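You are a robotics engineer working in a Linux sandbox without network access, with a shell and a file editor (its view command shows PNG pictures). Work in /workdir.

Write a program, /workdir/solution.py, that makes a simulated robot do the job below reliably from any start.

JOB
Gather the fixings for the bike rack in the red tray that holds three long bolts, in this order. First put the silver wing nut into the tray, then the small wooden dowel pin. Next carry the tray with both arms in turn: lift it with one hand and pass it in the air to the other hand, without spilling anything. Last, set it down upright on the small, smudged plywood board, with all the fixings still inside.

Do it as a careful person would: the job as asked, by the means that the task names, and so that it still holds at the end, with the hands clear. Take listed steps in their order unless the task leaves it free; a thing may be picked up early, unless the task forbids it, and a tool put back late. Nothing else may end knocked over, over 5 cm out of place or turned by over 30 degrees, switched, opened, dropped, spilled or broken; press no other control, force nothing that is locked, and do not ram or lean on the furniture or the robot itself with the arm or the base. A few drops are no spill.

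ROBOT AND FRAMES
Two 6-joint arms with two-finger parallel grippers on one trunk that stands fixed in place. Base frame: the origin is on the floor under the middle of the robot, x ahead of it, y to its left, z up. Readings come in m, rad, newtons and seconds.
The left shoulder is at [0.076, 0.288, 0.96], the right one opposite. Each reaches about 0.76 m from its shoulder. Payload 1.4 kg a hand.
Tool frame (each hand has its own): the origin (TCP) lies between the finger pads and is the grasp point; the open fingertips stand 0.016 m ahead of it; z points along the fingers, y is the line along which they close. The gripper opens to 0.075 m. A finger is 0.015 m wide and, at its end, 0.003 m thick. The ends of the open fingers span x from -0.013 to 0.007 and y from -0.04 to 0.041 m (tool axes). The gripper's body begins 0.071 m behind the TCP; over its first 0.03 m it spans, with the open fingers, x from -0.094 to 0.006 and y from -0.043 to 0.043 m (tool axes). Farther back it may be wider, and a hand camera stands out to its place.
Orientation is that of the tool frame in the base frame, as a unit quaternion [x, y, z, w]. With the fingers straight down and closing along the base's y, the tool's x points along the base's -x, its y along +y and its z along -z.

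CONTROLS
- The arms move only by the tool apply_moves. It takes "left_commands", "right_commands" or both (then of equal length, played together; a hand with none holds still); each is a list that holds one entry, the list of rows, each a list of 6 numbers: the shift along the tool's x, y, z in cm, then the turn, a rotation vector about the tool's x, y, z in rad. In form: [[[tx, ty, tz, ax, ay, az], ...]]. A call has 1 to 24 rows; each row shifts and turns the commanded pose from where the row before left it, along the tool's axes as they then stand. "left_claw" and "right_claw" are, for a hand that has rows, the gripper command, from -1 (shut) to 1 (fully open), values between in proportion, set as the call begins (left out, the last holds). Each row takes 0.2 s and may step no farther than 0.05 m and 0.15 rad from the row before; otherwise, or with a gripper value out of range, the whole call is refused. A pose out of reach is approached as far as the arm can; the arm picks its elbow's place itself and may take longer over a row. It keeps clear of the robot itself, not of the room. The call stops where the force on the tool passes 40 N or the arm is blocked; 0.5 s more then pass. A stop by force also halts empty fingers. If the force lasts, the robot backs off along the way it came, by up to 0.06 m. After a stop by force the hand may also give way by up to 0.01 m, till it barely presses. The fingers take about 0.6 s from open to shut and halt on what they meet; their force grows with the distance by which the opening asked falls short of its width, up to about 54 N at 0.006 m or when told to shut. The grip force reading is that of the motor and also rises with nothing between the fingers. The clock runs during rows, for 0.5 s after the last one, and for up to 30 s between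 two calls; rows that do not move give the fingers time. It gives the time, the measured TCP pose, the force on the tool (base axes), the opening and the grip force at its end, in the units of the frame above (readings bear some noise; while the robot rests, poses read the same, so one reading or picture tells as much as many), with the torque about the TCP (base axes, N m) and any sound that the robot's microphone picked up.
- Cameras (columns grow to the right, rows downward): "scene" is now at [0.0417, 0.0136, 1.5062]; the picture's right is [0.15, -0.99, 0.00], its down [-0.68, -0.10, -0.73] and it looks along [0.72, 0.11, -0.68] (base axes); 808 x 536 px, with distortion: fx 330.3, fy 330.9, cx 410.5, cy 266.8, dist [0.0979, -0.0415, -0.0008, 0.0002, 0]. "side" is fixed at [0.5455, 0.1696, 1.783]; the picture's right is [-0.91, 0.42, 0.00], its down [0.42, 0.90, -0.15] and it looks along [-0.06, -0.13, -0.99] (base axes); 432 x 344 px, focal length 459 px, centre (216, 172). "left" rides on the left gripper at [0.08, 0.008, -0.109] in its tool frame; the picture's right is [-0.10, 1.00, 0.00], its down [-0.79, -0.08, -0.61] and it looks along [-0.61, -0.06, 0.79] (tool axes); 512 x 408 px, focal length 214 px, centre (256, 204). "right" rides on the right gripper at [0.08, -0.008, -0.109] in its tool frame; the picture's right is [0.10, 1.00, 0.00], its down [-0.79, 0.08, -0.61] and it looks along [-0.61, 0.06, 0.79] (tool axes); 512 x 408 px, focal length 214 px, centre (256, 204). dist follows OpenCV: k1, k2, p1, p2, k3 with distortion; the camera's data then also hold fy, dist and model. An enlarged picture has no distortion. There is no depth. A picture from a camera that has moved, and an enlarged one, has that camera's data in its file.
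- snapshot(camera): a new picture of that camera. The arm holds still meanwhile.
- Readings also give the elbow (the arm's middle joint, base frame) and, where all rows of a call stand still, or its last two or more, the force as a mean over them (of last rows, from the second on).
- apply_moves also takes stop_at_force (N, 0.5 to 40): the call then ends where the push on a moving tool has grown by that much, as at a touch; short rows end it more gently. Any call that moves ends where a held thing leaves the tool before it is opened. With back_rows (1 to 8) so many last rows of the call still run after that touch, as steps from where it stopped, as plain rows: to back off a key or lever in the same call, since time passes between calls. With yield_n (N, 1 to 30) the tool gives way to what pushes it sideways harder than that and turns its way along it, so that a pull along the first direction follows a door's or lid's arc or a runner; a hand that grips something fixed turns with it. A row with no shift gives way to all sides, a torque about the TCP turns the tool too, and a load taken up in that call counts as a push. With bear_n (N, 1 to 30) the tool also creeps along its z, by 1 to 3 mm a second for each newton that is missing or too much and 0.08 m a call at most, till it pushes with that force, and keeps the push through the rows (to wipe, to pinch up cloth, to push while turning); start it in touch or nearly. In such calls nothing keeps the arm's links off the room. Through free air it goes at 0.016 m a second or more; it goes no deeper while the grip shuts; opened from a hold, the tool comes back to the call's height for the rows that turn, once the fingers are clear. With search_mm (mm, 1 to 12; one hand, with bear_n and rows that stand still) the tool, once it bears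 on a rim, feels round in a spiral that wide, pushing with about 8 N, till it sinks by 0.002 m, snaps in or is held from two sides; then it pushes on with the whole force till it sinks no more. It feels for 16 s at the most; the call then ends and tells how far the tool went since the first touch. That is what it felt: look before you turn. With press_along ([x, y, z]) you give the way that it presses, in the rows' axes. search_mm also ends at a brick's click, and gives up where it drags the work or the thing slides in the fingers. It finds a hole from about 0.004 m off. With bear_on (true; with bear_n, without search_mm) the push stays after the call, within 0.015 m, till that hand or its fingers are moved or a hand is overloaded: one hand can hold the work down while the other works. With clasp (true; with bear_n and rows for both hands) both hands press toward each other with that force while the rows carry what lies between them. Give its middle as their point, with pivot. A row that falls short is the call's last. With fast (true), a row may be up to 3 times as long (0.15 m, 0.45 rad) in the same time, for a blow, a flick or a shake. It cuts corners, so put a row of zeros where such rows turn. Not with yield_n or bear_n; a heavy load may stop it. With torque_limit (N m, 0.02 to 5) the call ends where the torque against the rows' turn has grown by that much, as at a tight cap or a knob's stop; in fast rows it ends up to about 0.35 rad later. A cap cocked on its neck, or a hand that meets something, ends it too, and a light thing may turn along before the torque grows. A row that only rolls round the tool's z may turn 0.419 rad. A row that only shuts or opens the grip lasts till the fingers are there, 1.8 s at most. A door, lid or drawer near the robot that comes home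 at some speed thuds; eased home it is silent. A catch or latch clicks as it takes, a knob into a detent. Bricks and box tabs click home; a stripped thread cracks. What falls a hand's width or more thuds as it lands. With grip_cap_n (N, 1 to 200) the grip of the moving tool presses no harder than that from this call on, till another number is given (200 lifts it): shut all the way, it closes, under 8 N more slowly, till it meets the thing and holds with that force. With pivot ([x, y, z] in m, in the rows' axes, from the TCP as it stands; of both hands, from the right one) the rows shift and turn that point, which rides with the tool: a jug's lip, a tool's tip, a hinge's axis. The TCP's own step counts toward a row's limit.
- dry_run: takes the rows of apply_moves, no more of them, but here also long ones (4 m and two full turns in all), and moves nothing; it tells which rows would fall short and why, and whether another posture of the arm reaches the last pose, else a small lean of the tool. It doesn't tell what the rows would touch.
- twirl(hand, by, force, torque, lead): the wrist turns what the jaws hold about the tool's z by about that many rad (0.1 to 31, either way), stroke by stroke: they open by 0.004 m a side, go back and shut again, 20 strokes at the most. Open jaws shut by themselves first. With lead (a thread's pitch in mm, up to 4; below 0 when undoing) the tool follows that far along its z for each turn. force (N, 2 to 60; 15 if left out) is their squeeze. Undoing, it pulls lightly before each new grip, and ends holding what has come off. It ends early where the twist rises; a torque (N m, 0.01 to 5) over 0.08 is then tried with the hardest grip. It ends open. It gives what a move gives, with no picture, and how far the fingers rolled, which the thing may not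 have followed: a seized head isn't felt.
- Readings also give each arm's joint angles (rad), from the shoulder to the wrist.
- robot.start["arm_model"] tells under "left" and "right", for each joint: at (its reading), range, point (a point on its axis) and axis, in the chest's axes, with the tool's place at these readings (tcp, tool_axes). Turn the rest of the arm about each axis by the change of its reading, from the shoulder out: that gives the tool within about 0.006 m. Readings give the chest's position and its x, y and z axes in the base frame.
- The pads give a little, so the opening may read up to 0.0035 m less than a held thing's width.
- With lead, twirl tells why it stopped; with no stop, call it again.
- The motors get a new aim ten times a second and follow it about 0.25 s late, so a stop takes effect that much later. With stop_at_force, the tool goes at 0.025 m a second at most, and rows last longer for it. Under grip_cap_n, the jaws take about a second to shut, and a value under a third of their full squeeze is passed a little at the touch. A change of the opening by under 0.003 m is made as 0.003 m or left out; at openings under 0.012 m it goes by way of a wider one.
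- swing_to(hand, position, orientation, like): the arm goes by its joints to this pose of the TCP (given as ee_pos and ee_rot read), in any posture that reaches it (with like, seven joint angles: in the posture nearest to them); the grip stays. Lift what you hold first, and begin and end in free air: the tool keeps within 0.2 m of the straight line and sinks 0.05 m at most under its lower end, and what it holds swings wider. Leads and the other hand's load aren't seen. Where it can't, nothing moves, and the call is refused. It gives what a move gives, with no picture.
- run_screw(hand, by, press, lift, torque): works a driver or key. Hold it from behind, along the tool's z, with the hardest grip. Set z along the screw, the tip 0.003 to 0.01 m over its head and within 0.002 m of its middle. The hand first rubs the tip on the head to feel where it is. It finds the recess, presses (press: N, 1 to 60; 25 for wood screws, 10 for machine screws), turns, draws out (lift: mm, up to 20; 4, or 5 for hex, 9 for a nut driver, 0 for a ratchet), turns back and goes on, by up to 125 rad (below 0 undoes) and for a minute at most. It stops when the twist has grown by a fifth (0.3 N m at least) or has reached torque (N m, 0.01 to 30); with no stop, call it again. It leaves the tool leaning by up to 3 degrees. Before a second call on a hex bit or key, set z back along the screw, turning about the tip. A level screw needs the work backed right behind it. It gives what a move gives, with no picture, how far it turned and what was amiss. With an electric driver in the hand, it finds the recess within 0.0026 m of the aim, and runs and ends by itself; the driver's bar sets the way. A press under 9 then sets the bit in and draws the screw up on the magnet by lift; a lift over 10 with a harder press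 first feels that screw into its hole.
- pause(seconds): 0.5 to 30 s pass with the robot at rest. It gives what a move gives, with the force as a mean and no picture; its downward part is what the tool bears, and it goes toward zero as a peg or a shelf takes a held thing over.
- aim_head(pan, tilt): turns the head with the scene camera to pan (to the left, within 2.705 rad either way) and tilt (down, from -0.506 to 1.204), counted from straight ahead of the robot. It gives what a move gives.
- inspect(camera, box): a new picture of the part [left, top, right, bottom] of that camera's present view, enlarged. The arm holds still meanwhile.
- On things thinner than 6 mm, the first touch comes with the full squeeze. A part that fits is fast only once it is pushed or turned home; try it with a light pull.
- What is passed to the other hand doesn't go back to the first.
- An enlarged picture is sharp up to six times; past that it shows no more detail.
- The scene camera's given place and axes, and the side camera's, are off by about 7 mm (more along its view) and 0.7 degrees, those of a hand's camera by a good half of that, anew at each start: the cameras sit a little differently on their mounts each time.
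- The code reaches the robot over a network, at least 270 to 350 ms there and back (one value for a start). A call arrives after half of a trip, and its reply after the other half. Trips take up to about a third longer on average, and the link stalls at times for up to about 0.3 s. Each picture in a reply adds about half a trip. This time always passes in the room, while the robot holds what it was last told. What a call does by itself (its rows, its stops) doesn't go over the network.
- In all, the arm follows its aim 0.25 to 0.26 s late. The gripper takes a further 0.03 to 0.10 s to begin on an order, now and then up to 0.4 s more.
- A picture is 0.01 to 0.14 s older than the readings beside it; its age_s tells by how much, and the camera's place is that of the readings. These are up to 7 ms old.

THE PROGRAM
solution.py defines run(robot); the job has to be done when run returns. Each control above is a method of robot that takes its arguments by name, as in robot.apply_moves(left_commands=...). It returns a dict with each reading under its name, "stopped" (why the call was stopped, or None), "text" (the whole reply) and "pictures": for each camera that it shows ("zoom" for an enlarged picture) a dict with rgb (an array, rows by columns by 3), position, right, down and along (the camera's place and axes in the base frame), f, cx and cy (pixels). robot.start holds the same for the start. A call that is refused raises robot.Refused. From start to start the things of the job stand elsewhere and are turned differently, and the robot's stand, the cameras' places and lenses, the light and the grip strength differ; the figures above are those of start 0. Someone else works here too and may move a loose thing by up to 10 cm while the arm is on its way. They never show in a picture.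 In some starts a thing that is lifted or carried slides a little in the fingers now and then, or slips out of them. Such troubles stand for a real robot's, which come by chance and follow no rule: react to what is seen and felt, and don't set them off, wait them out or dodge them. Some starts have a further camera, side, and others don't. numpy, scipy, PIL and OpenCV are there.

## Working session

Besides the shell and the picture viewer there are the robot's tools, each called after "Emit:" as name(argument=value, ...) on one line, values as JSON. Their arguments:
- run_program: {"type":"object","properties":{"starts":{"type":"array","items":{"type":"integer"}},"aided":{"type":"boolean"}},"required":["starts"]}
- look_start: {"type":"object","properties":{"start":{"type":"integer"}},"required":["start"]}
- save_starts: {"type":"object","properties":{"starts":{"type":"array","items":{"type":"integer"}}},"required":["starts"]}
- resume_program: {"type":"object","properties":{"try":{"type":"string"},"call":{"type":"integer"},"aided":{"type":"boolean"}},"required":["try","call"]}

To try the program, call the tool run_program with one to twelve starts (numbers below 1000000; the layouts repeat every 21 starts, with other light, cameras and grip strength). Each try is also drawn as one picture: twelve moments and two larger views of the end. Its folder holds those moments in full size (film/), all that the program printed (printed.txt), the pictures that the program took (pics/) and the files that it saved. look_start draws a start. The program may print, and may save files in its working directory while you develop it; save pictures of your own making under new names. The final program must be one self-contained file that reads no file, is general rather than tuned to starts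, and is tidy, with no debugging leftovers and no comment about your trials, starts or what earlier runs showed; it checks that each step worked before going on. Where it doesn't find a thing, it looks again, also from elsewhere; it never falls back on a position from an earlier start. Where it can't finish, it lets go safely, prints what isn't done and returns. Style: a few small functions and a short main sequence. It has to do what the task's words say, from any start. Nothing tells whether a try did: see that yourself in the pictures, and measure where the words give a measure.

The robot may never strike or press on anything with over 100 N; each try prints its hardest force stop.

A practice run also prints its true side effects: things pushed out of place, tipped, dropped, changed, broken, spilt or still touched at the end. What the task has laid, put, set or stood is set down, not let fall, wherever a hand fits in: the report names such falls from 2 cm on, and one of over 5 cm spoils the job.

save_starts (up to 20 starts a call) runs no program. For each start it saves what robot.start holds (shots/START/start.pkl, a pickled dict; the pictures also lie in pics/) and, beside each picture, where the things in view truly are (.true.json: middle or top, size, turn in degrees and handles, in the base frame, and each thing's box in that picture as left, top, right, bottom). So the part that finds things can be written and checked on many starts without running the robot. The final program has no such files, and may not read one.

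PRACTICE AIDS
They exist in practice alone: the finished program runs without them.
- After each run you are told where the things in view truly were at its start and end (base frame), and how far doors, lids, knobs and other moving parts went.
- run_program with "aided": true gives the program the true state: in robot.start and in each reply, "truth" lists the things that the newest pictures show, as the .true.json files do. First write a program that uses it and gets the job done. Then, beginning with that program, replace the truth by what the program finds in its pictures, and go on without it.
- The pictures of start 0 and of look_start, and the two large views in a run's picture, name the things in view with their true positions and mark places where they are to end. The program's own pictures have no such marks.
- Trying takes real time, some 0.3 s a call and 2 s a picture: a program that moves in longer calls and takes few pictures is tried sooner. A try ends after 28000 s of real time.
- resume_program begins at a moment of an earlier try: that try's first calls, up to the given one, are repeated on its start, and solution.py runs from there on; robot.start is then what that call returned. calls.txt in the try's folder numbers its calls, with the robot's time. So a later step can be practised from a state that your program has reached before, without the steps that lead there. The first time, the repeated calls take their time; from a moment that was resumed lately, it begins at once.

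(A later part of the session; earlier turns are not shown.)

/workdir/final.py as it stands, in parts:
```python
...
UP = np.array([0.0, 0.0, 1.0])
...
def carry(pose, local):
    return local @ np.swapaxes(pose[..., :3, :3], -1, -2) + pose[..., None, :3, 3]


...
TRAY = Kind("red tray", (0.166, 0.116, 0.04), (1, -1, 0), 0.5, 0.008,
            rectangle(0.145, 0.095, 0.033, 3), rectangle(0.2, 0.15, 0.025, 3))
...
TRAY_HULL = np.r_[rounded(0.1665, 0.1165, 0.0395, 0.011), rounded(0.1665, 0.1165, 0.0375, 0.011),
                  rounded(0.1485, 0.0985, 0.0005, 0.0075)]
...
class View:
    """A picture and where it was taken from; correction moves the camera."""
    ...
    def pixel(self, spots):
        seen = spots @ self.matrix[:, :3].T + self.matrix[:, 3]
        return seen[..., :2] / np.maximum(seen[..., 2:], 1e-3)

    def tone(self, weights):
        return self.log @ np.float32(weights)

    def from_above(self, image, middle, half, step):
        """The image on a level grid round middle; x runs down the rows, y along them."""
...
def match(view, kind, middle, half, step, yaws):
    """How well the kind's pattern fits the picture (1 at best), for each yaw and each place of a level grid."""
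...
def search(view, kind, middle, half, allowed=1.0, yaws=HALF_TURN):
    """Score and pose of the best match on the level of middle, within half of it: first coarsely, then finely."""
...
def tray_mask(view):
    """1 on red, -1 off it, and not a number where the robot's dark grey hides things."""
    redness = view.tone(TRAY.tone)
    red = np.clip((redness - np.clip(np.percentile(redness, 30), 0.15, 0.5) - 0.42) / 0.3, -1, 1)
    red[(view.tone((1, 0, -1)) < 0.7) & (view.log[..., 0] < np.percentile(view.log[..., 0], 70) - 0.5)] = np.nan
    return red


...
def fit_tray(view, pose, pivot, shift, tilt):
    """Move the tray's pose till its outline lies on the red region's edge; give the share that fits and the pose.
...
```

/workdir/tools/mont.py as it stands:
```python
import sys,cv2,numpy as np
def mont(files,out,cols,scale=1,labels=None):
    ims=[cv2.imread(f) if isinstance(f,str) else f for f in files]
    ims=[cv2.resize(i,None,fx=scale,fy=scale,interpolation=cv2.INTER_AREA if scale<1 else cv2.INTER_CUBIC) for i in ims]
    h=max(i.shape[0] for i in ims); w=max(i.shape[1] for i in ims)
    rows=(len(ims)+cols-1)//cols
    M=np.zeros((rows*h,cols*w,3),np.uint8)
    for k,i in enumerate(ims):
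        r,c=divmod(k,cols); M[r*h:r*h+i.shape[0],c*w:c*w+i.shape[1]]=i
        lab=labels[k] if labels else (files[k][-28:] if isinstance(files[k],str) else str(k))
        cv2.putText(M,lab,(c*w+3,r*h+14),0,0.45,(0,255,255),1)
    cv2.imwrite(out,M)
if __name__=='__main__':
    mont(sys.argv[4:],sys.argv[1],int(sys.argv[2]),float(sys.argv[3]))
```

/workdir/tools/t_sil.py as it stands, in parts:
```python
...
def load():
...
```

View /tmp/m.png

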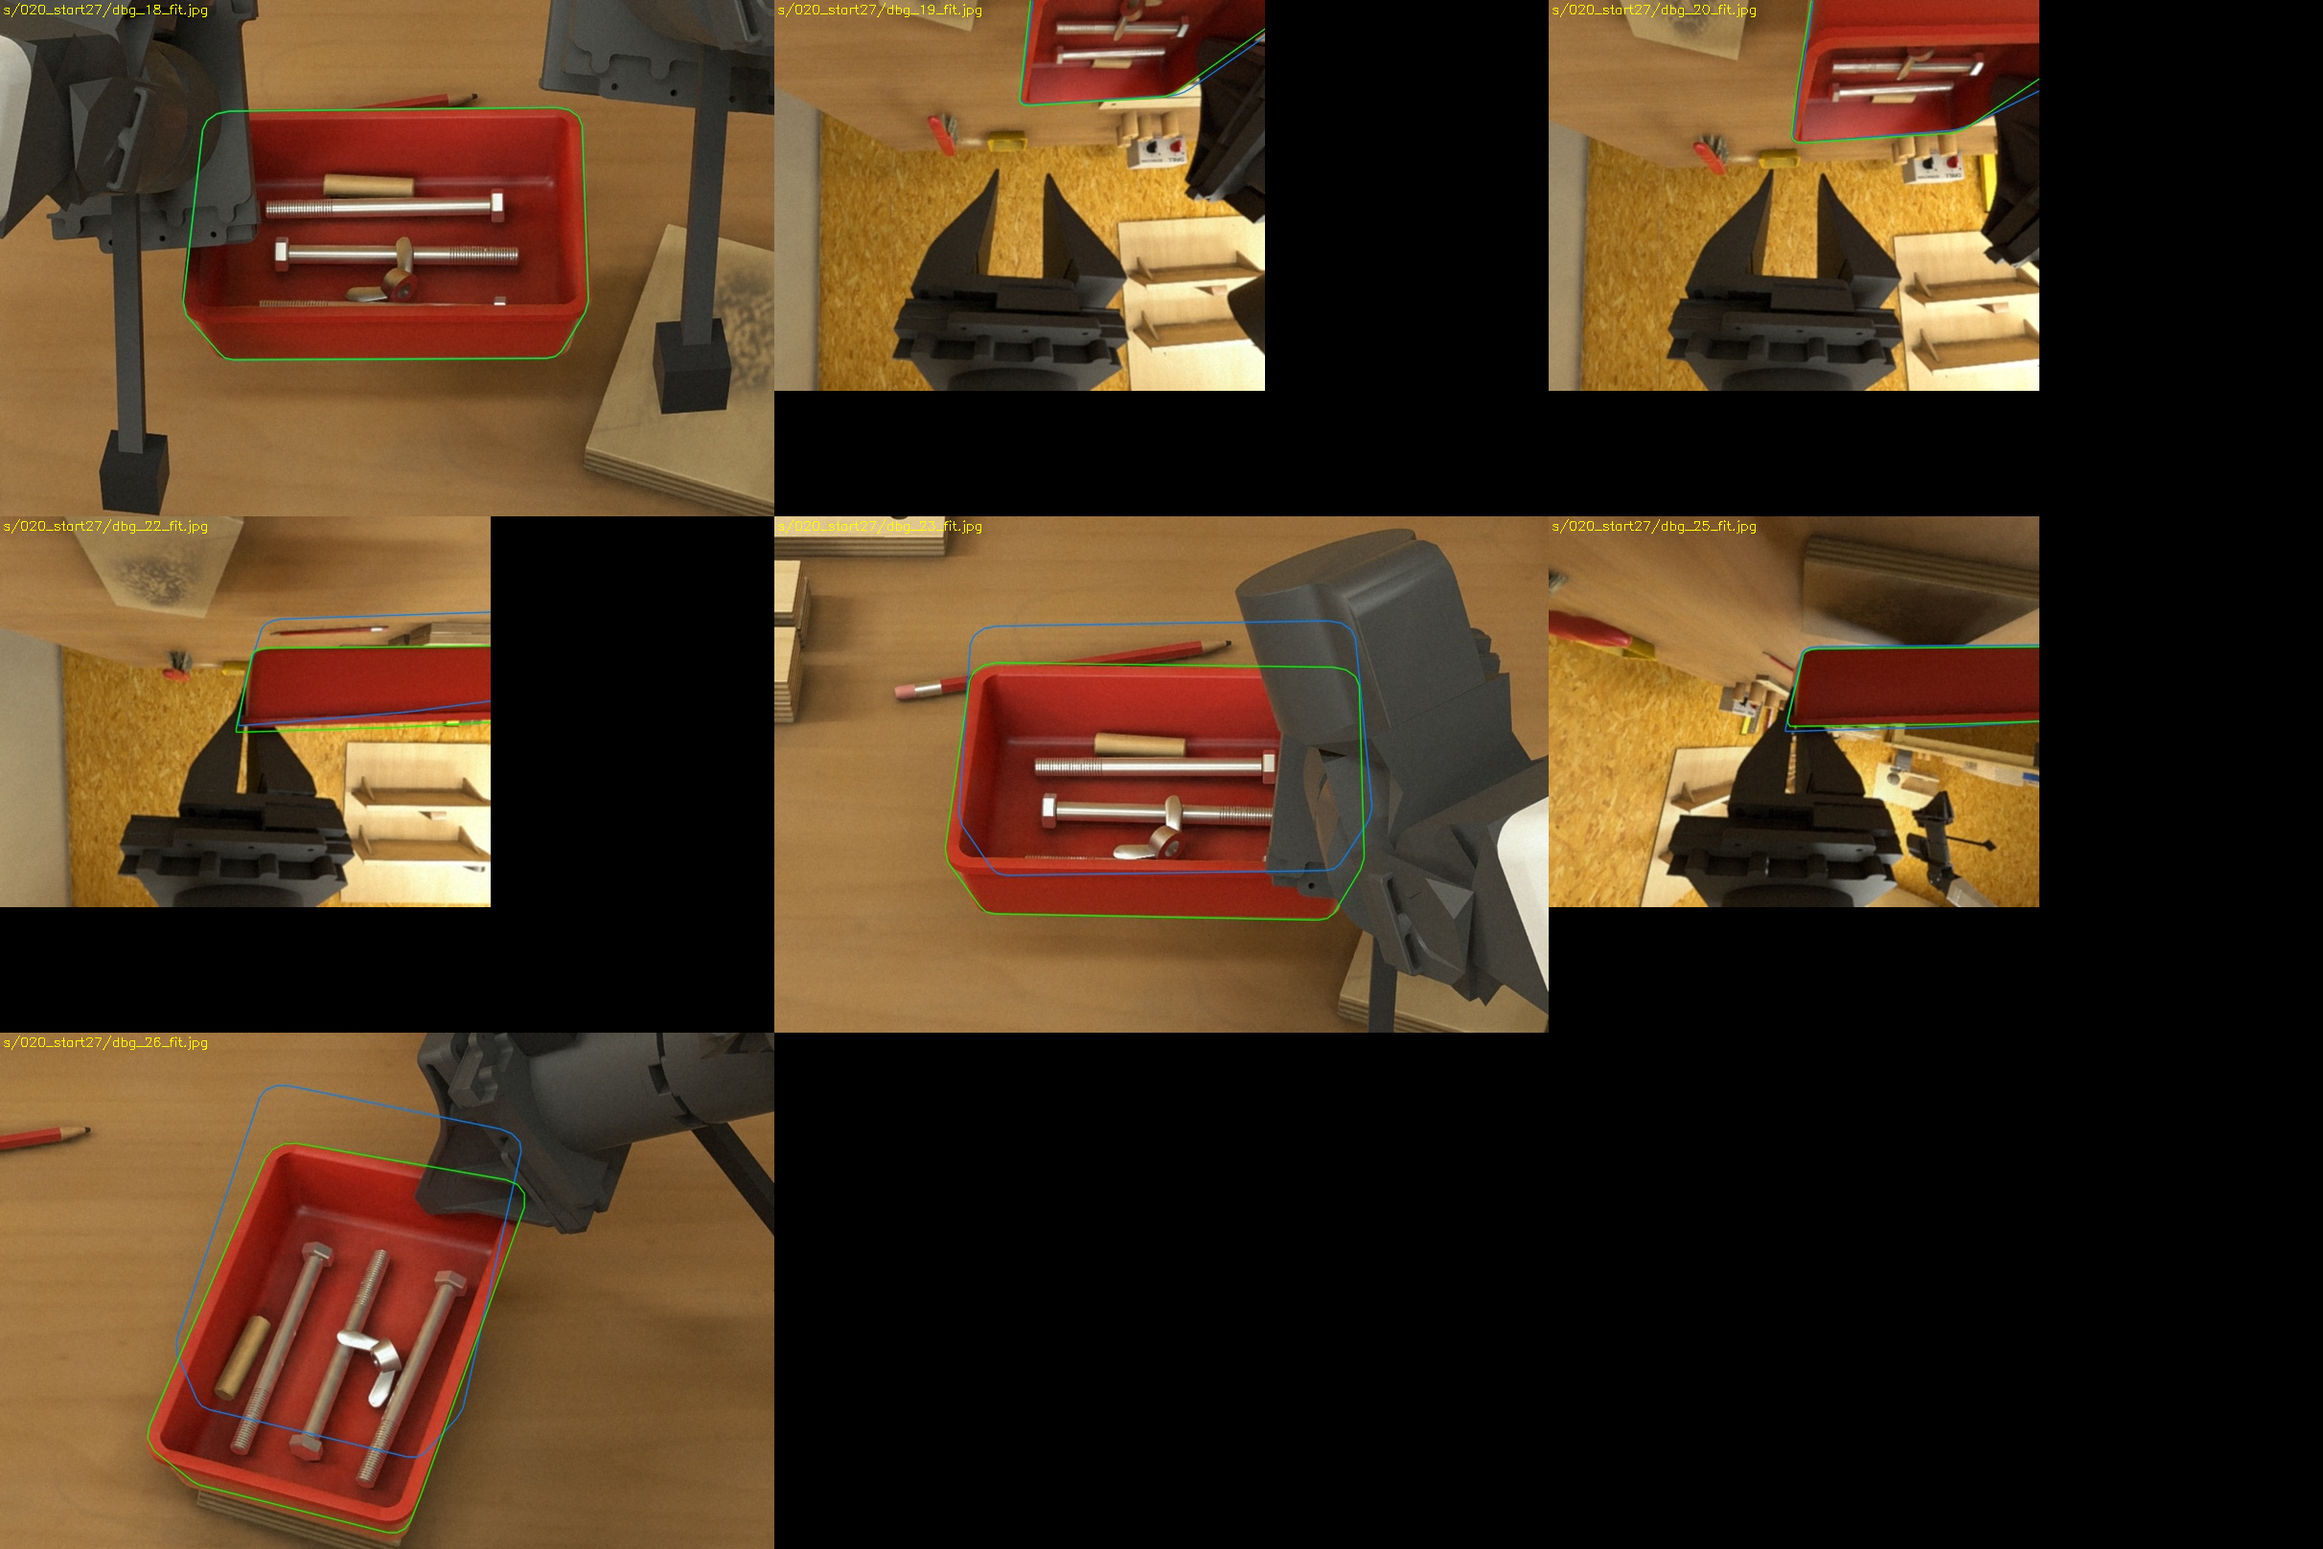

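```bash
cd /workdir; cat > tools/aligns.py <<'E'
import sys,glob,re,numpy as np
rows=[]
for d in sorted(glob.glob('runs/%s*'%sys.argv[1])):
    L=open(d+'/trace.txt').readlines(); seq={}
    for i,l in enumerate(L):
        if l.startswith('  ALIGN'):
            f=[x for x in L[i-5:i] if 'FIT' in x][-1]
            m=re.match(r'  FIT #(\d+) share (\S+) at (\[.*?\]) yaw (\S+) tilt (\[.*?\]) moved (\[.*?\]) (\[.*?\])',f)
            a=re.match(r'  ALIGN (\w+) (\[.*?\]) (\[.*?\])',l)
            seq[a[1]]=seq.get(a[1],0)+1
            rows.append((d[5:],a[1],seq[a[1]],int(m[1]),float(m[2]),eval(m[3]),eval(m[5]),eval(m[6]),eval(m[7]),eval(a[2]),eval(a[3])))
R=np.array([r[8] for r in rows]); T=np.array([r[10] for r in rows]); S=np.array([r[9] for r in rows])
print(len(rows),'moved rot rms',np.sqrt((R**2).mean(0)).round(1),'twist mean',T.mean(0).round(1),'std',T.std(0).round(1),'shift mean',S.mean(0).round(1),S.std(0).round(1))
print('share pct',np.percentile([r[4] for r in rows],[1,5,25,50,75]))
for r in rows:
    if np.abs(r[8]).max()>5 or np.linalg.norm(r[10])>7: print(*r)
E
python3 tools/aligns.py '0[12][5-90]_' | cut -c1-200
```

```text
404 moved rot rms [1.4 1.6 1.3] twist mean [0.8 0.1 0.1] std [1.9 2.  1.7] shift mean [ 1.8 -0.5 -0.2] [8.9 8.6 5. ]
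share pct [0.4803 0.52   0.59   0.68   0.84  ]
016_start46 left 7 21 0.64 [576.2, 141.4, 760.9] [-4.7, 0.1] [1.7, -0.4, -1.1] [-0.2, -4.7, 1.5] [-5.7, 2.2, -6.5] [2.5, 8.2, 0.1]
016_start47 right 1 22 0.57 [548.9, -4.8, 814.8] [2.8, 7.8] [-9.1, -7.7, -12.5] [-4.7, 9.4, 0.4] [-13.3, -3.3, 5.9] [4.7, -9.4, -0.4]
016_start47 right 2 23 0.6 [554.7, 3.1, 828.0] [-6.3, 2.7] [-3.3, 0.2, 0.8] [0.3, 0.2, 0.9] [-11.2, -2.9, 5.4] [4.3, -9.7, -1.3]
017_start35 left 1 9 0.7 [61.2, 13.2, 88.5] [-25.8, -5.0] [-8.6, 2.2, -4.7] [-0.2, -3.9, -5.4] [-0.9, -9.1, -8.8] [3.1, 2.7, -5.2]
017_start38 right 2 23 0.75 [54.1, 70.0, 91.6] [-26.1, 10.7] [-2.5, -0.6, 9.0] [1.2, -6.2, 0.9] [15.2, 3.6, 0.6] [1.8, 5.5, 4.2]
018_start49 right 2 29 0.5 [75.9, 72.5, 75.2] [-30.4, 12.2] [6.2, 2.3, -1.4] [2.6, -7.9, 0.2] [14.5, -7.7, 13.8] [5.3, 3.8, 0.5]
019_start35 left 1 2 0.72 [51.6, -41.8, 92.4] [-29.9, -6.6] [-15.7, 5.0, -4.7] [0.2, -3.5, -5.2] [-1.2, -12.0, -8.4] [3.2, 2.6, -4.7]
020_start25 left 5 14 0.86 [54.9, -74.5, 95.4] [-27.9, -6.3] [-15.4, -3.4, -6.1] [3.6, -5.1, -0.6] [-0.1, -4.9, -8.5] [2.2, 5.9, 0.6]
020_start27 right 2 20 0.49 [82.4, 69.7, 73.4] [-31.7, 11.4] [4.5, -1.6, 3.1] [2.6, -11.8, 1.0] [6.3, 0.5, 7.4] [0.9, 9.7, 3.4]
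020_start27 right 3 28 0.51 [66.3, 79.7, 81.8] [-36.3, -1.4] [-13.7, 5.8, -13.1] [-9.7, -0.5, 5.3] [-10.1, 3.7, 4.4] [-4.4, 0.3, 0.9]
```

```bash
cd /workdir; cat > tools/t_one.py <<'E'
import sys,pickle; sys.path.insert(0,'/workdir')
from final import *
ims=[]
for arg in sys.argv[1:]:
    d,n=arg.split(':')
    for e in pickle.load(open(f'/workdir/runs/{d}/store.pkl','rb')):
        if e[0]=='fit' and e[1]==int(n):
            v=View(e[2],e[3]); s,P=fit_tray(v,*e[4:8]); red=tray_mask(v)
            im=v.picture['rgb'][...,::-1].copy(); m=np.dstack([np.nan_to_num(red*0+0,nan=255),np.zeros_like(red),np.nan_to_num(red*127+128)]).astype(np.uint8)
            for k in (im,m):
                k=cv2.resize(k,None,fx=2.5,fy=2.5,interpolation=cv2.INTER_CUBIC)
                for Q,c in((e[4],(255,255,0)),(P,(0,255,0))): cv2.polylines(k,[np.int32(16*(2.5*cv2.convexHull(np.float32(v.pixel(carry(Q,TRAY_HULL))))+.75).clip(-3000,3000))],True,c,1,cv2.LINE_AA,4)
                ims.append(k[:420,560:1280] if v.picture['rgb'].shape[1]==512 else cv2.resize(k,(720,420)))
            print(arg,round(s,2),np.degrees(Rotation.from_matrix((P@np.linalg.inv(e[4]))[:3,:3]).as_rotvec()).round(1))
cv2.imwrite('/tmp/m.png',np.vstack([np.hstack(ims[i:i+2]) for i in range(0,len(ims),2)]))
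E
python3 tools/t_one.py 020_start27:20 018_start49:29 017_start38:23
```

```text
020_start27:20 0.49 [  2.6 -11.8   1. ]
018_start49:29 0.5 [ 2.6 -7.9  0.2]
017_start38:23 0.72 [-0.  0. -0.]
```

View /tmp/m.png

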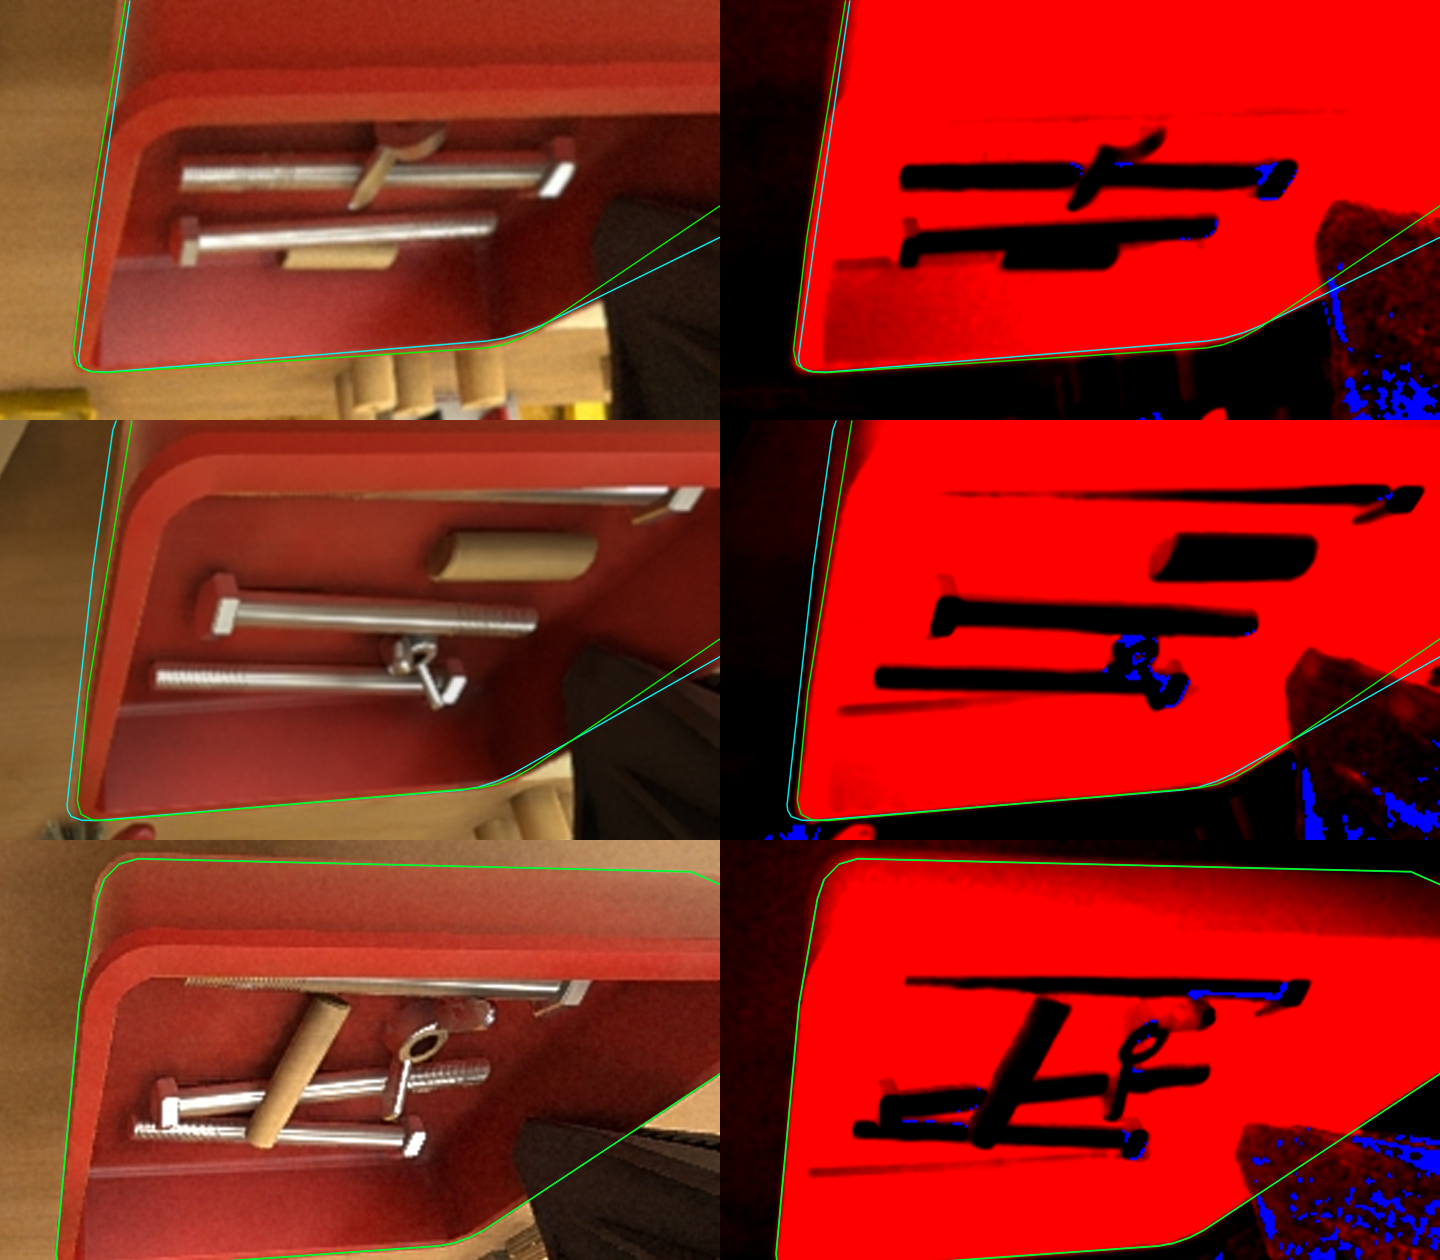

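```bash
cd /workdir; cat > tools/cache_fits.py <<'E'
import glob,pickle,numpy as np
out=[]
for d in sorted(glob.glob('/workdir/runs/01[789]_*')+glob.glob('/workdir/runs/02*')):
    for e in pickle.load(open(d+'/store.pkl','rb')):
        if e[0]=='fit': out.append((d.split('/')[-1],)+e)
pickle.dump(out,open('/tmp/fits.pkl','wb')); print(len(out))
E
python3 tools/cache_fits.py; cat > /tmp/t.py <<'E'
import sys,pickle; sys.path.insert(0,'/workdir')
from final import *
F=pickle.load(open('/tmp/fits.pkl','rb'))
for d,n,spots in (('020_start27',20,[(490,120),(480,100),(240,100),(420,100),(460,80),(300,350),(300,120)]),('018_start49',29,[(490,130),(470,110),(230,100),(420,100),(460,70),(300,350)]),('017_start38',23,[(490,150),(450,130),(230,100),(420,100),(300,350)])):
    e=[e for e in F if e[0]==d and e[2]==n][0]; v=View(e[3],e[4]); p70=np.percentile(v.log[...,0],70)
    print(d,'p70',p70.round(2),'red thr',(np.clip(np.percentile(v.tone(TRAY.tone),30),.15,.5)+.42).round(2))
    for x,y in spots: l=v.log[y,x]; print('  ',(x,y),v.picture['rgb'][y,x],'R-p70 %.2f R-G %.2f R-B %.2f'%(l[0]-p70,l[0]-l[1],l[0]-l[2]))
E
python3 /tmp/t.py
```

```text
886
020_start27 p70 5.15 red thr 0.62
   (490, 120) [35 21 11] R-p70 -1.45 R-G 0.43 R-B 0.86
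   (480, 100) [38 22 13] R-p70 -1.39 R-G 0.43 R-B 0.79
   (240, 100) [164 117  64] R-p70 -0.03 R-G 0.33 R-B 0.91
   (420, 100) [56 10  5] R-p70 -1.02 R-G 1.38 R-B 1.82
   (460, 80) [71 10  6] R-p70 -0.83 R-G 1.62 R-B 2.09
   (300, 350) [70 68 62] R-p70 -0.85 R-G 0.01 R-B 0.10
   (300, 120) [164  72  63] R-p70 -0.02 R-G 0.79 R-B 0.92
018_start49 p70 4.96 red thr 0.64
   (490, 130) [31 20 12] R-p70 -1.40 R-G 0.40 R-B 0.81
   (470, 110) [32 20 11] R-p70 -1.37 R-G 0.42 R-B 0.85
   (230, 100) [121  84  44] R-p70 -0.14 R-G 0.35 R-B 0.96
   (420, 100) [51  9  4] R-p70 -0.95 R-G 1.42 R-B 1.90
   (460, 70) [84 19 10] R-p70 -0.49 R-G 1.36 R-B 1.89
   (300, 350) [38 31 24] R-p70 -1.21 R-G 0.16 R-B 0.41
017_start38 p70 5.15 red thr 0.62
   (490, 150) [37 22 15] R-p70 -1.44 R-G 0.41 R-B 0.70
   (450, 130) [44 25 19] R-p70 -1.35 R-G 0.49 R-B 0.78
   (230, 100) [130  87  45] R-p70 -0.24 R-G 0.40 R-B 1.01
   (420, 100) [76 19 10] R-p70 -0.78 R-G 1.30 R-B 1.82
   (300, 350) [88 83 77] R-p70 -0.66 R-G 0.06 R-B 0.13
```

```bash
cd /workdir; cat > tools/t_mask.py <<'E'
import sys,pickle; sys.path.insert(0,'/workdir')
import final; from final import *
from multiprocessing import Pool
cv2.setNumThreads(1)
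F=[e for e in pickle.load(open('/tmp/fits.pkl','rb')) if np.ndim(e[7])==0 and e[7]==0.015]
old=final.tray_mask
def new(view):
    redness = view.tone(TRAY.tone)
    red = np.clip((redness - np.clip(np.percentile(redness, 30), 0.15, 0.5) - 0.42) / 0.3, -1, 1)
    shade=np.percentile(view.log[..., 0], 70)-view.log[..., 0]
    red[((view.tone((1, 0, -1)) < 0.7) & (shade>0.5))|((red<0.3)&(shade>1.1))] = np.nan
    return red
def one(e):
    v=View(e[3],e[4]); out=[]
    for m,sh,t in ((old,.015,.07),(new,.015,.07),(new,.015,.03),(new,.008,.015)):
        final.tray_mask=m; s,P=fit_tray(v,e[5],e[6],sh,t)
        out.append([s,*np.degrees(Rotation.from_matrix((P@np.linalg.inv(e[5]))[:3,:3]).as_rotvec()),*(1000*(np.linalg.inv(P)-np.linalg.inv(e[5]))[:3,3])])
    return out
if __name__=='__main__':
    R=np.array(Pool(2).map(one,F)); np.set_printoptions(precision=1,suppress=True,linewidth=200)
    print(len(F),'share',R[:,:,0].mean(0)*100); print('rms',np.sqrt((R[:,:,1:]**2).mean(0)))
    for e,r in zip(F,R):
        if np.abs(r[:,1:4]).max()>4.5 or np.abs(r[0,1:4]-r[1,1:4]).max()>2: print(e[0],e[2],*[ '%.2f %s'%(x[0],x[1:4]) for x in r])
E
time python3 tools/t_mask.py
```

```text
257 share [68.8 67.7 67.7 67.6]
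rms [[1.4 2.  1.4 5.5 7.3 4. ]
 [1.4 1.8 1.4 6.1 7.  3.9]
 [1.4 1.7 1.4 5.4 7.  3.9]
 [1.3 1.5 1.4 5.4 6.7 3.9]]
017_start35 9 0.70 [-0.2 -3.9 -5.4] 0.70 [-0.2 -3.9 -5.4] 0.70 [-0.2 -3.8 -5.3] 0.70 [-0.2 -3.7 -5.3]
017_start43 60 0.60 [ 3.  13.4 -0.4] 0.60 [ 3.  13.4 -0.4] 0.61 [ 3.1 13.  -0.4] 0.60 [ 4.  11.3 -0.2]
017_start43 62 0.62 [ 3.3 13.2 -0.3] 0.62 [ 3.3 13.2 -0.3] 0.61 [ 3.5 12.8 -0.2] 0.59 [ 4.2 11.2 -0.1]
018_start49 29 0.50 [ 2.6 -7.9  0.2] 0.55 [-1.   4.8 -0.3] 0.56 [-1.   4.  -0.3] 0.53 [-0.7  2.2 -0.2]
018_start50 26 0.81 [-4.8 -1.7  2.5] 0.79 [-4.9 -1.4  2.5] 0.79 [-4.8 -1.4  2.5] 0.79 [-4.7 -1.3  2.5]
018_start51 26 0.65 [-0.2 -2.5  0.5] 0.53 [ 0. -0.  0.] 0.53 [ 0. -0.  0.] 0.53 [ 0. -0.  0.]
019_start35 2 0.72 [ 0.2 -3.5 -5.2] 0.72 [ 0.2 -3.5 -5.2] 0.72 [ 0.2 -3.4 -5.2] 0.72 [ 0.1 -3.3 -5.1]
020_start25 14 0.86 [ 3.6 -5.1 -0.6] 0.86 [ 3.6 -5.1 -0.6] 0.86 [ 3.6 -5.  -0.6] 0.88 [ 3.4 -4.6 -0.6]
020_start27 20 0.49 [  2.6 -11.8   1. ] 0.57 [-1.1  2.9  1. ] 0.57 [-1.   2.1  1. ] 0.57 [-0.8  1.1  1. ]
020_start27 28 0.51 [-9.7 -0.5  5.3] 0.51 [-10.    1.3   5.3] 0.49 [-9.7  0.2  5.3] 0.48 [-9.1 -0.3  5.4]
020_start27 30 0.67 [2.  0.4 0.6] 0.60 [-2.7  5.2 -1.6] 0.57 [1.4 0.9 0.5] 0.57 [1.4 0.9 0.5]
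020_start27 34 0.67 [1.5 0.9 0.3] 0.61 [-3.   5.4 -1.6] 0.55 [ 2.5 -0.2  0.8] 0.55 [1.5 0.7 0.4]
real	0m53.526s
user	1m40.016s
sys	0m1.751s
```

```bash
cd /workdir; f=runs/020_start31/trace.txt; sed -n '/FAKE slip red/,$p' $f | grep -v "TRUTH wing\|TRUTH dowel\|CREEP\|SEARCH  [wd]" | awk '/TRUTH bolt/{if(c++%8)next} /^  [0-9]+ t/{if(d++%10)next} {print}' | cut -c1-150 | head -48; grep -B3 -A3 "TRUTH rough" $f | grep "rough"
```

```text
  FAKE slip red tray right [0.556, -0.058, 0.883] y1 l34 r8
      TRUTH bolt tray [0.541, -0.012, 0.782] 0.0 0
   TEXT apply_moves None heard: thud
  294 GRIP left 0.0325 {} -> 0.0325 0.1
  295 GRIP right 0.032 {} -> 0.0319 0.1
  296 t393 r [0.3, -0.52, 1.0] y-34 l17 r0 err [-6.3, -0.7, 3.1] [-0.2, -0.3, -0.9] room 0.40 op 0.0319 F [2.7, -1.4, 1.1]
  SEARCH  red tray 1.00 [559.0, -4.4, 762.0] yaw 0
  FIT #31 share 0.99 at [557.3, -5.0, 760.7] yaw 0.7 tilt [0.0, 0.3] moved [-1.7, -0.6, -1.3] [-0.3, 0.0, 0.3]
  SEARCH  plywood board 0.84 [590.4, -193.1, 762.0] yaw 129
  304 GRIP right 0.032 {} -> 0.0319 0.2
  PLAN plan_lift right 3.0 [0.557, -0.059, 0.796] y1 l34 r10
  FIT #32 share 0.59 at [77.4, 35.7, 93.7] yaw 178.2 tilt [-32.2, 9.6] moved [14.1, -9.5, -9.2] [-1.4, 1.2, -1.6]
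  ALIGN right [12.7, 9.7, 2.3] [-0.2, -0.9, -2.2]
  PLAN plan_lift right 3.0 [0.557, -0.059, 0.796] y1 l34 r10
  FIT #33 share 0.64 at [58.6, 43.0, 76.3] yaw 179.3 tilt [-32.3, 10.3] moved [0.9, -1.9, -1.9] [0.5, 0.1, -0.5]
  ALIGN right [14.2, 10.7, 0.9] [0.4, -0.9, -2.4]
  316 t420 r [0.557, -0.06, 0.804] y1 l34 r10 err [-0.4, -0.3, -0.5] [-0.0, 0.2, -0.0] room 0.79 op 0.0319 F [-3.8, -2.9, 1.7]
  318 GRIP right 0.0 {'squeeze': 12} -> 0.0032 7.5
  319 GRIP right 0.0 {} -> 0.0032 7.8
      TRUTH bolt tray [0.539, -0.018, 0.801] 0.0 3
  328 t434 r [0.557, -0.062, 0.817] y1 l34 r10 err [-0.6, -0.1, -1.8] [-0.1, 0.0, -0.1] room 0.78 op 0.0032 F [-0.9, -0.1, -5.8]
  BOARD #34 at [590.4, -193.1, 762.0] shift [2.0, 2.0, 0.0]
  FIT #35 share 0.66 at [22.0, 48.6, 35.9] yaw 180.0 tilt [-30.9, 6.3] moved [-2.8, 1.1, 0.7] [-2.6, -1.5, 1.9]
  FIT #36 share 0.82 at [554.3, -22.2, 854.8] yaw 0.7 tilt [-2.0, -2.6] moved [-3.2, -1.9, -0.7] [-0.7, -0.7, 0.4]
      TRUTH bolt tray [0.57, -0.157, 0.86] -39.0 0
  BOARD #37 at [590.4, -193.1, 762.0] shift [32.0, -16.0, 0.0]
  342 t451 r [0.544, -0.23, 0.886] y-50 l33 r7 err [-2.9, -0.3, -3.2] [-0.2, 0.6, -0.1] room 0.76 op 0.0032 F [-2.8, 0.2, -5.4]
  FIT #38 share 0.59 at [22.1, 46.7, 37.1] yaw 179.8 tilt [-29.2, 7.2] moved [0.1, -1.9, 1.3] [0.7, -2.0, -0.6]
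  FIT #39 share 0.63 at [589.4, -196.1, 851.3] yaw -50.5 tilt [-1.6, 1.1] moved [5.6, 2.4, 1.0] [0.5, -0.9, 0.3]
  BOARD #40 at [622.4, -209.1, 762.0] shift [36.0, -26.0, 0.0]
      TRUTH bolt tray [0.602, -0.224, 0.858] -51.0 2
  FIT #41 share 0.59 at [23.3, 46.6, 37.6] yaw 179.7 tilt [-29.1, 7.3] moved [1.1, -0.0, 0.5] [0.1, -0.1, -0.2]
  FIT #42 share 0.63 at [614.5, -215.7, 852.4] yaw -50.3 tilt [0.4, 0.4] moved [0.0, 0.0, 0.0] [0.0, -0.0, 0.0]
  357 t466 r [0.613, -0.273, 0.878] y-51 l31 r7 err [0.9, 0.9, 1.3] [0.2, -0.2, -0.1] room 0.33 op 0.0032 F [3.9, 1.1, -1.6]
  BOARD #43 at [658.4, -235.1, 762.0] shift [42.0, -28.0, 0.0]
      TRUTH bolt tray [0.638, -0.248, 0.867] -52.0 1
  FIT #44 share 0.60 at [23.3, 46.6, 37.6] yaw 179.7 tilt [-29.1, 7.3] moved [0.0, 0.0, 0.0] [-0.0, 0.0, 0.0]
  FIT #45 share 0.66 at [650.5, -239.6, 850.2] yaw -50.5 tilt [0.3, -0.1] moved [0.0, 0.0, 0.0] [0.0, 0.0, -0.0]
!! SETBACK the board is out of reach
  366 GRIP left 0.0325 {} -> 0.0325 0.1
      TRUTH bolt tray [0.563, -0.06, 0.845] -10.0 2
  371 t482 r [0.572, -0.101, 0.862] y-8 l33 r9 err [0.6, 0.2, 0.5] [-0.5, -0.4, 0.0] room 0.63 op 0.0032 F [5.9, 2.6, -2.2]
      TRUTH bolt tray [0.541, -0.022, 0.813] -1.0 3
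  381 t494 r [0.557, -0.062, 0.817] y1 l34 r10 err [0.7, 0.5, 1.5] [0.1, 0.1, 0.1] room 0.75 op 0.0032 F [1.3, -0.5, -0.4]
      TRUTH bolt tray [0.544, -0.014, 0.785] -1.0 3
  391 t504 r [0.557, -0.058, 0.792] y1 l34 r10 err [4.5, 2.3, 5.8] [0.4, -1.2, -0.0] room 0.77 op 0.0032 F [-0.5, -0.8, 7.6]
  393 GRIP right 0.032 {} -> 0.0322 0.0
  402 t516 r [0.548, -0.069, 0.832] y-0 l32 r9 err [2.0, -0.6, 2.3] [-0.2, -0.2, 0.3] room 0.72 op 0.0322 F [3.0, 1.8, -2.1]
      TRUTH rough plywood blank [0.574, -0.201, 0.771] -51.0 0
```

```bash
cd /workdir; grep -h -A2 "squeeze': 12" runs/01[89]_*/trace.txt runs/020_*/trace.txt | grep GRIP | sed 's/.*-> //' | paste - - | awk '{print $1,$2,"=>",$3,$4}' | sort -k5 -n | awk 'NR<=12||NR%10==0' ; python3 tools/mont.py /tmp/m.png 3 0.8 runs/020_start31/dbg_3[47]_*.jpg runs/020_start31/dbg_40_*.jpg
```

```text
0.0027 20.3 =>  
0.0023 49.7 => 0.0032 7.5
0.0023 50.5 => 0.0035 7.8
0.0024 55.7 => 0.012 10.8
0.0088 11.1 => 0.0088 11.2
0.0032 7.8 => 0.0029 11.3
0.0116 50.7 => 0.0088 11.3
0.0029 11.3 => 0.0031 11.4
0.0085 49.9 => 0.0027 11.4
0.0088 11.2 => 0.0028 11.5
0.0024 49.3 => 0.0031 11.6
0.0027 11.3 => 0.003 11.6
0.0116 49.7 => 0.009 12.9
0.0088 15.9 => 0.0027 14.3
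0.0029 12.6 => 0.0119 19.6
0.0025 27.4 => 0.0025 27.7
0.0029 11.4 => 0.0024 50.0
0.003 11.5 => 0.0022 52.0
0.0118 18.4 => 0.0115 56.3
```

View /tmp/m.png

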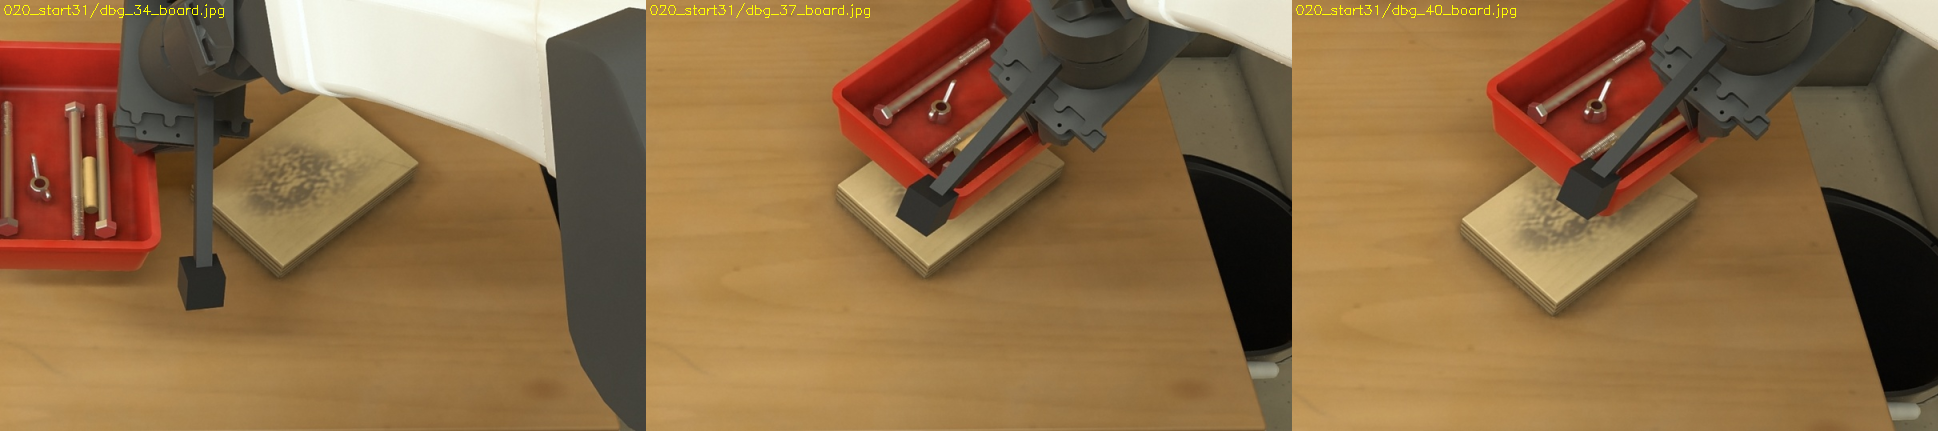

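```bash
cd /workdir; cat > tools/grips.py <<'E'
import sys,glob,re
rows=[]
for d in sorted(glob.glob('runs/%s*'%sys.argv[1])):
    L=[l for l in open(d+'/trace.txt') if 'TRUTH' not in l]
    for i,l in enumerate(L):
        m=re.match(r'\s+(\d+) GRIP (\w)\w+ 0.0 \{.+\} -> (\S+) (\S+)',l)
        if m:
            n=re.search(r'-> (\S+) (\S+)',L[i+1]); ops=[re.search(r' op (\S+)',x)[1] for x in L[i+2:i+30] if re.match(r'\s+\d+ t\d+ '+m[2],x)][:9:4]
            rows.append((float(n[2]),m[3],m[4],n[1],n[2],ops,d[5:]))
rows.sort(); print(len(rows),sum(r[0]<40 for r in rows))
for r in rows[:30:2]+rows[-3:]: print(*r[1:])
E
python3 tools/grips.py '0[12][890]_'
```

```text
92 24
0.0035 7.8 0.0035 7.5 ['0.0035', '0.0032', '0.0035'] 020_start31
0.0088 11.1 0.0088 11.2 ['0.0088', '0.0088', '0.0088'] 018_start23
0.0027 12.7 0.0027 12.1 ['0.0027', '0.0027', '0.0027'] 018_start42
0.009 13.7 0.0088 13.2 ['0.0088', '0.0088', '0.0088'] 018_start51
0.009 14.5 0.009 14.2 ['0.009', '0.009', '0.009'] 018_start42
0.009 16.0 0.009 15.5 ['0.009', '0.009', '0.009'] 020_start31
0.0027 20.3 0.0027 20.3 ['0.0027', '0.0027', '0.0027'] 020_start32
0.0026 24.8 0.0026 24.4 ['0.0026', '0.0026', '0.0026'] 020_start31
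0.0026 25.2 0.0026 25.7 ['0.0026', '0.0026', '0.0026'] 018_start50
0.0025 27.4 0.0025 27.7 ['0.0025', '0.0025', '0.0025'] 018_start49
0.0027 29.2 0.0027 29.6 ['0.0027', '0.0027'] 020_start22
0.0025 31.4 0.0025 31.5 ['0.0025', '0.0025', '0.0025'] 019_start24
0.0119 16.3 0.0116 48.4 ['0.0116', '0.0116', '0.0116'] 020_start31
0.0027 11.4 0.0024 49.3 ['0.0024', '0.0024', '0.0024'] 020_start32
0.0028 11.4 0.0024 49.5 ['0.0024', '0.0024', '0.0024'] 020_start25
0.003 13.1 0.0025 59.9 ['0.0023', '0.0023', '0.0023'] 019_start24
0.003 15.4 0.0027 60.0 ['0.0023', '0.0023', '0.0023'] 019_start39
0.012 19.6 0.0112 60.1 ['0.0112', '0.0112', '0.0112'] 018_start38
```

```bash
cd /workdir; cat > tools/cache_boards.py <<'E'
import glob,pickle,numpy as np
out=[]
for d in sorted(glob.glob('/workdir/runs/01[79]_*')+glob.glob('/workdir/runs/02*')):
    for e in pickle.load(open(d+'/store.pkl','rb')):
        if e[0]=='board': out.append((d.split('/')[-1],)+e)
pickle.dump(out,open('/tmp/boards.pkl','wb')); print(len(out))
E
python3 tools/cache_boards.py; cat > /tmp/t.py <<'E'
import sys,pickle; sys.path.insert(0,'/workdir')
from final import *
F=pickle.load(open('/tmp/boards.pkl','rb'))
from collections import Counter; print(Counter(e[0] for e in F))
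rows=[]
for d,n in (('020_start31',37),('020_start27',24),('019_start23',None),('020_start28',None),('019_start39',None)):
    es=[e for e in F if e[0]==d and (n is None or e[2]==n)]; e=es[min(1,len(es)-1)]
    before,now,board,hue=View(e[3],e[4]),View(e[5],e[6]),e[7],e[8]
    mid=board[:3,3]+.018*UP
    def top(v,im): return v.from_above(im,mid,.18,.002)
    ims=[top(now,now.picture['rgb'])[...,::-1]]
    for v in (before,now):
        for w in ((-1,1.3,0),):
            T=top(v,v.tone(w)); g=np.dstack([cv2.Sobel(cv2.GaussianBlur(T,(0,0),1),-1,*k)/8 for k in((1,0),(0,1))])
            ims+= [np.uint8(np.clip(128+(T-np.median(T))*500,0,255))[...,None].repeat(3,2), np.uint8(np.clip(np.linalg.norm(g,axis=2)*255/.04,0,255))[...,None].repeat(3,2)]
    rows.append(np.hstack(ims))
cv2.imwrite('/tmp/m.png',cv2.resize(np.vstack(rows),None,fx=1.5,fy=1.5))
E
python3 /tmp/t.py
```

```text
164
Counter({'020_start31': 18, '017_start43': 10, '019_start26': 9, '019_start51': 9, '020_start22': 9, '020_start21': 8, '020_start27': 8, '020_start32': 8, '017_start40': 7, '017_start38': 6, '019_start24': 6, '020_start25': 6, '017_start26': 5, '017_start28': 5, '017_start35': 5, '017_start39': 5, '017_start42': 5, '019_start23': 5, '019_start33': 5, '019_start35': 5, '019_start39': 5, '019_start40': 5, '020_start28': 5, '020_start29': 5})
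```

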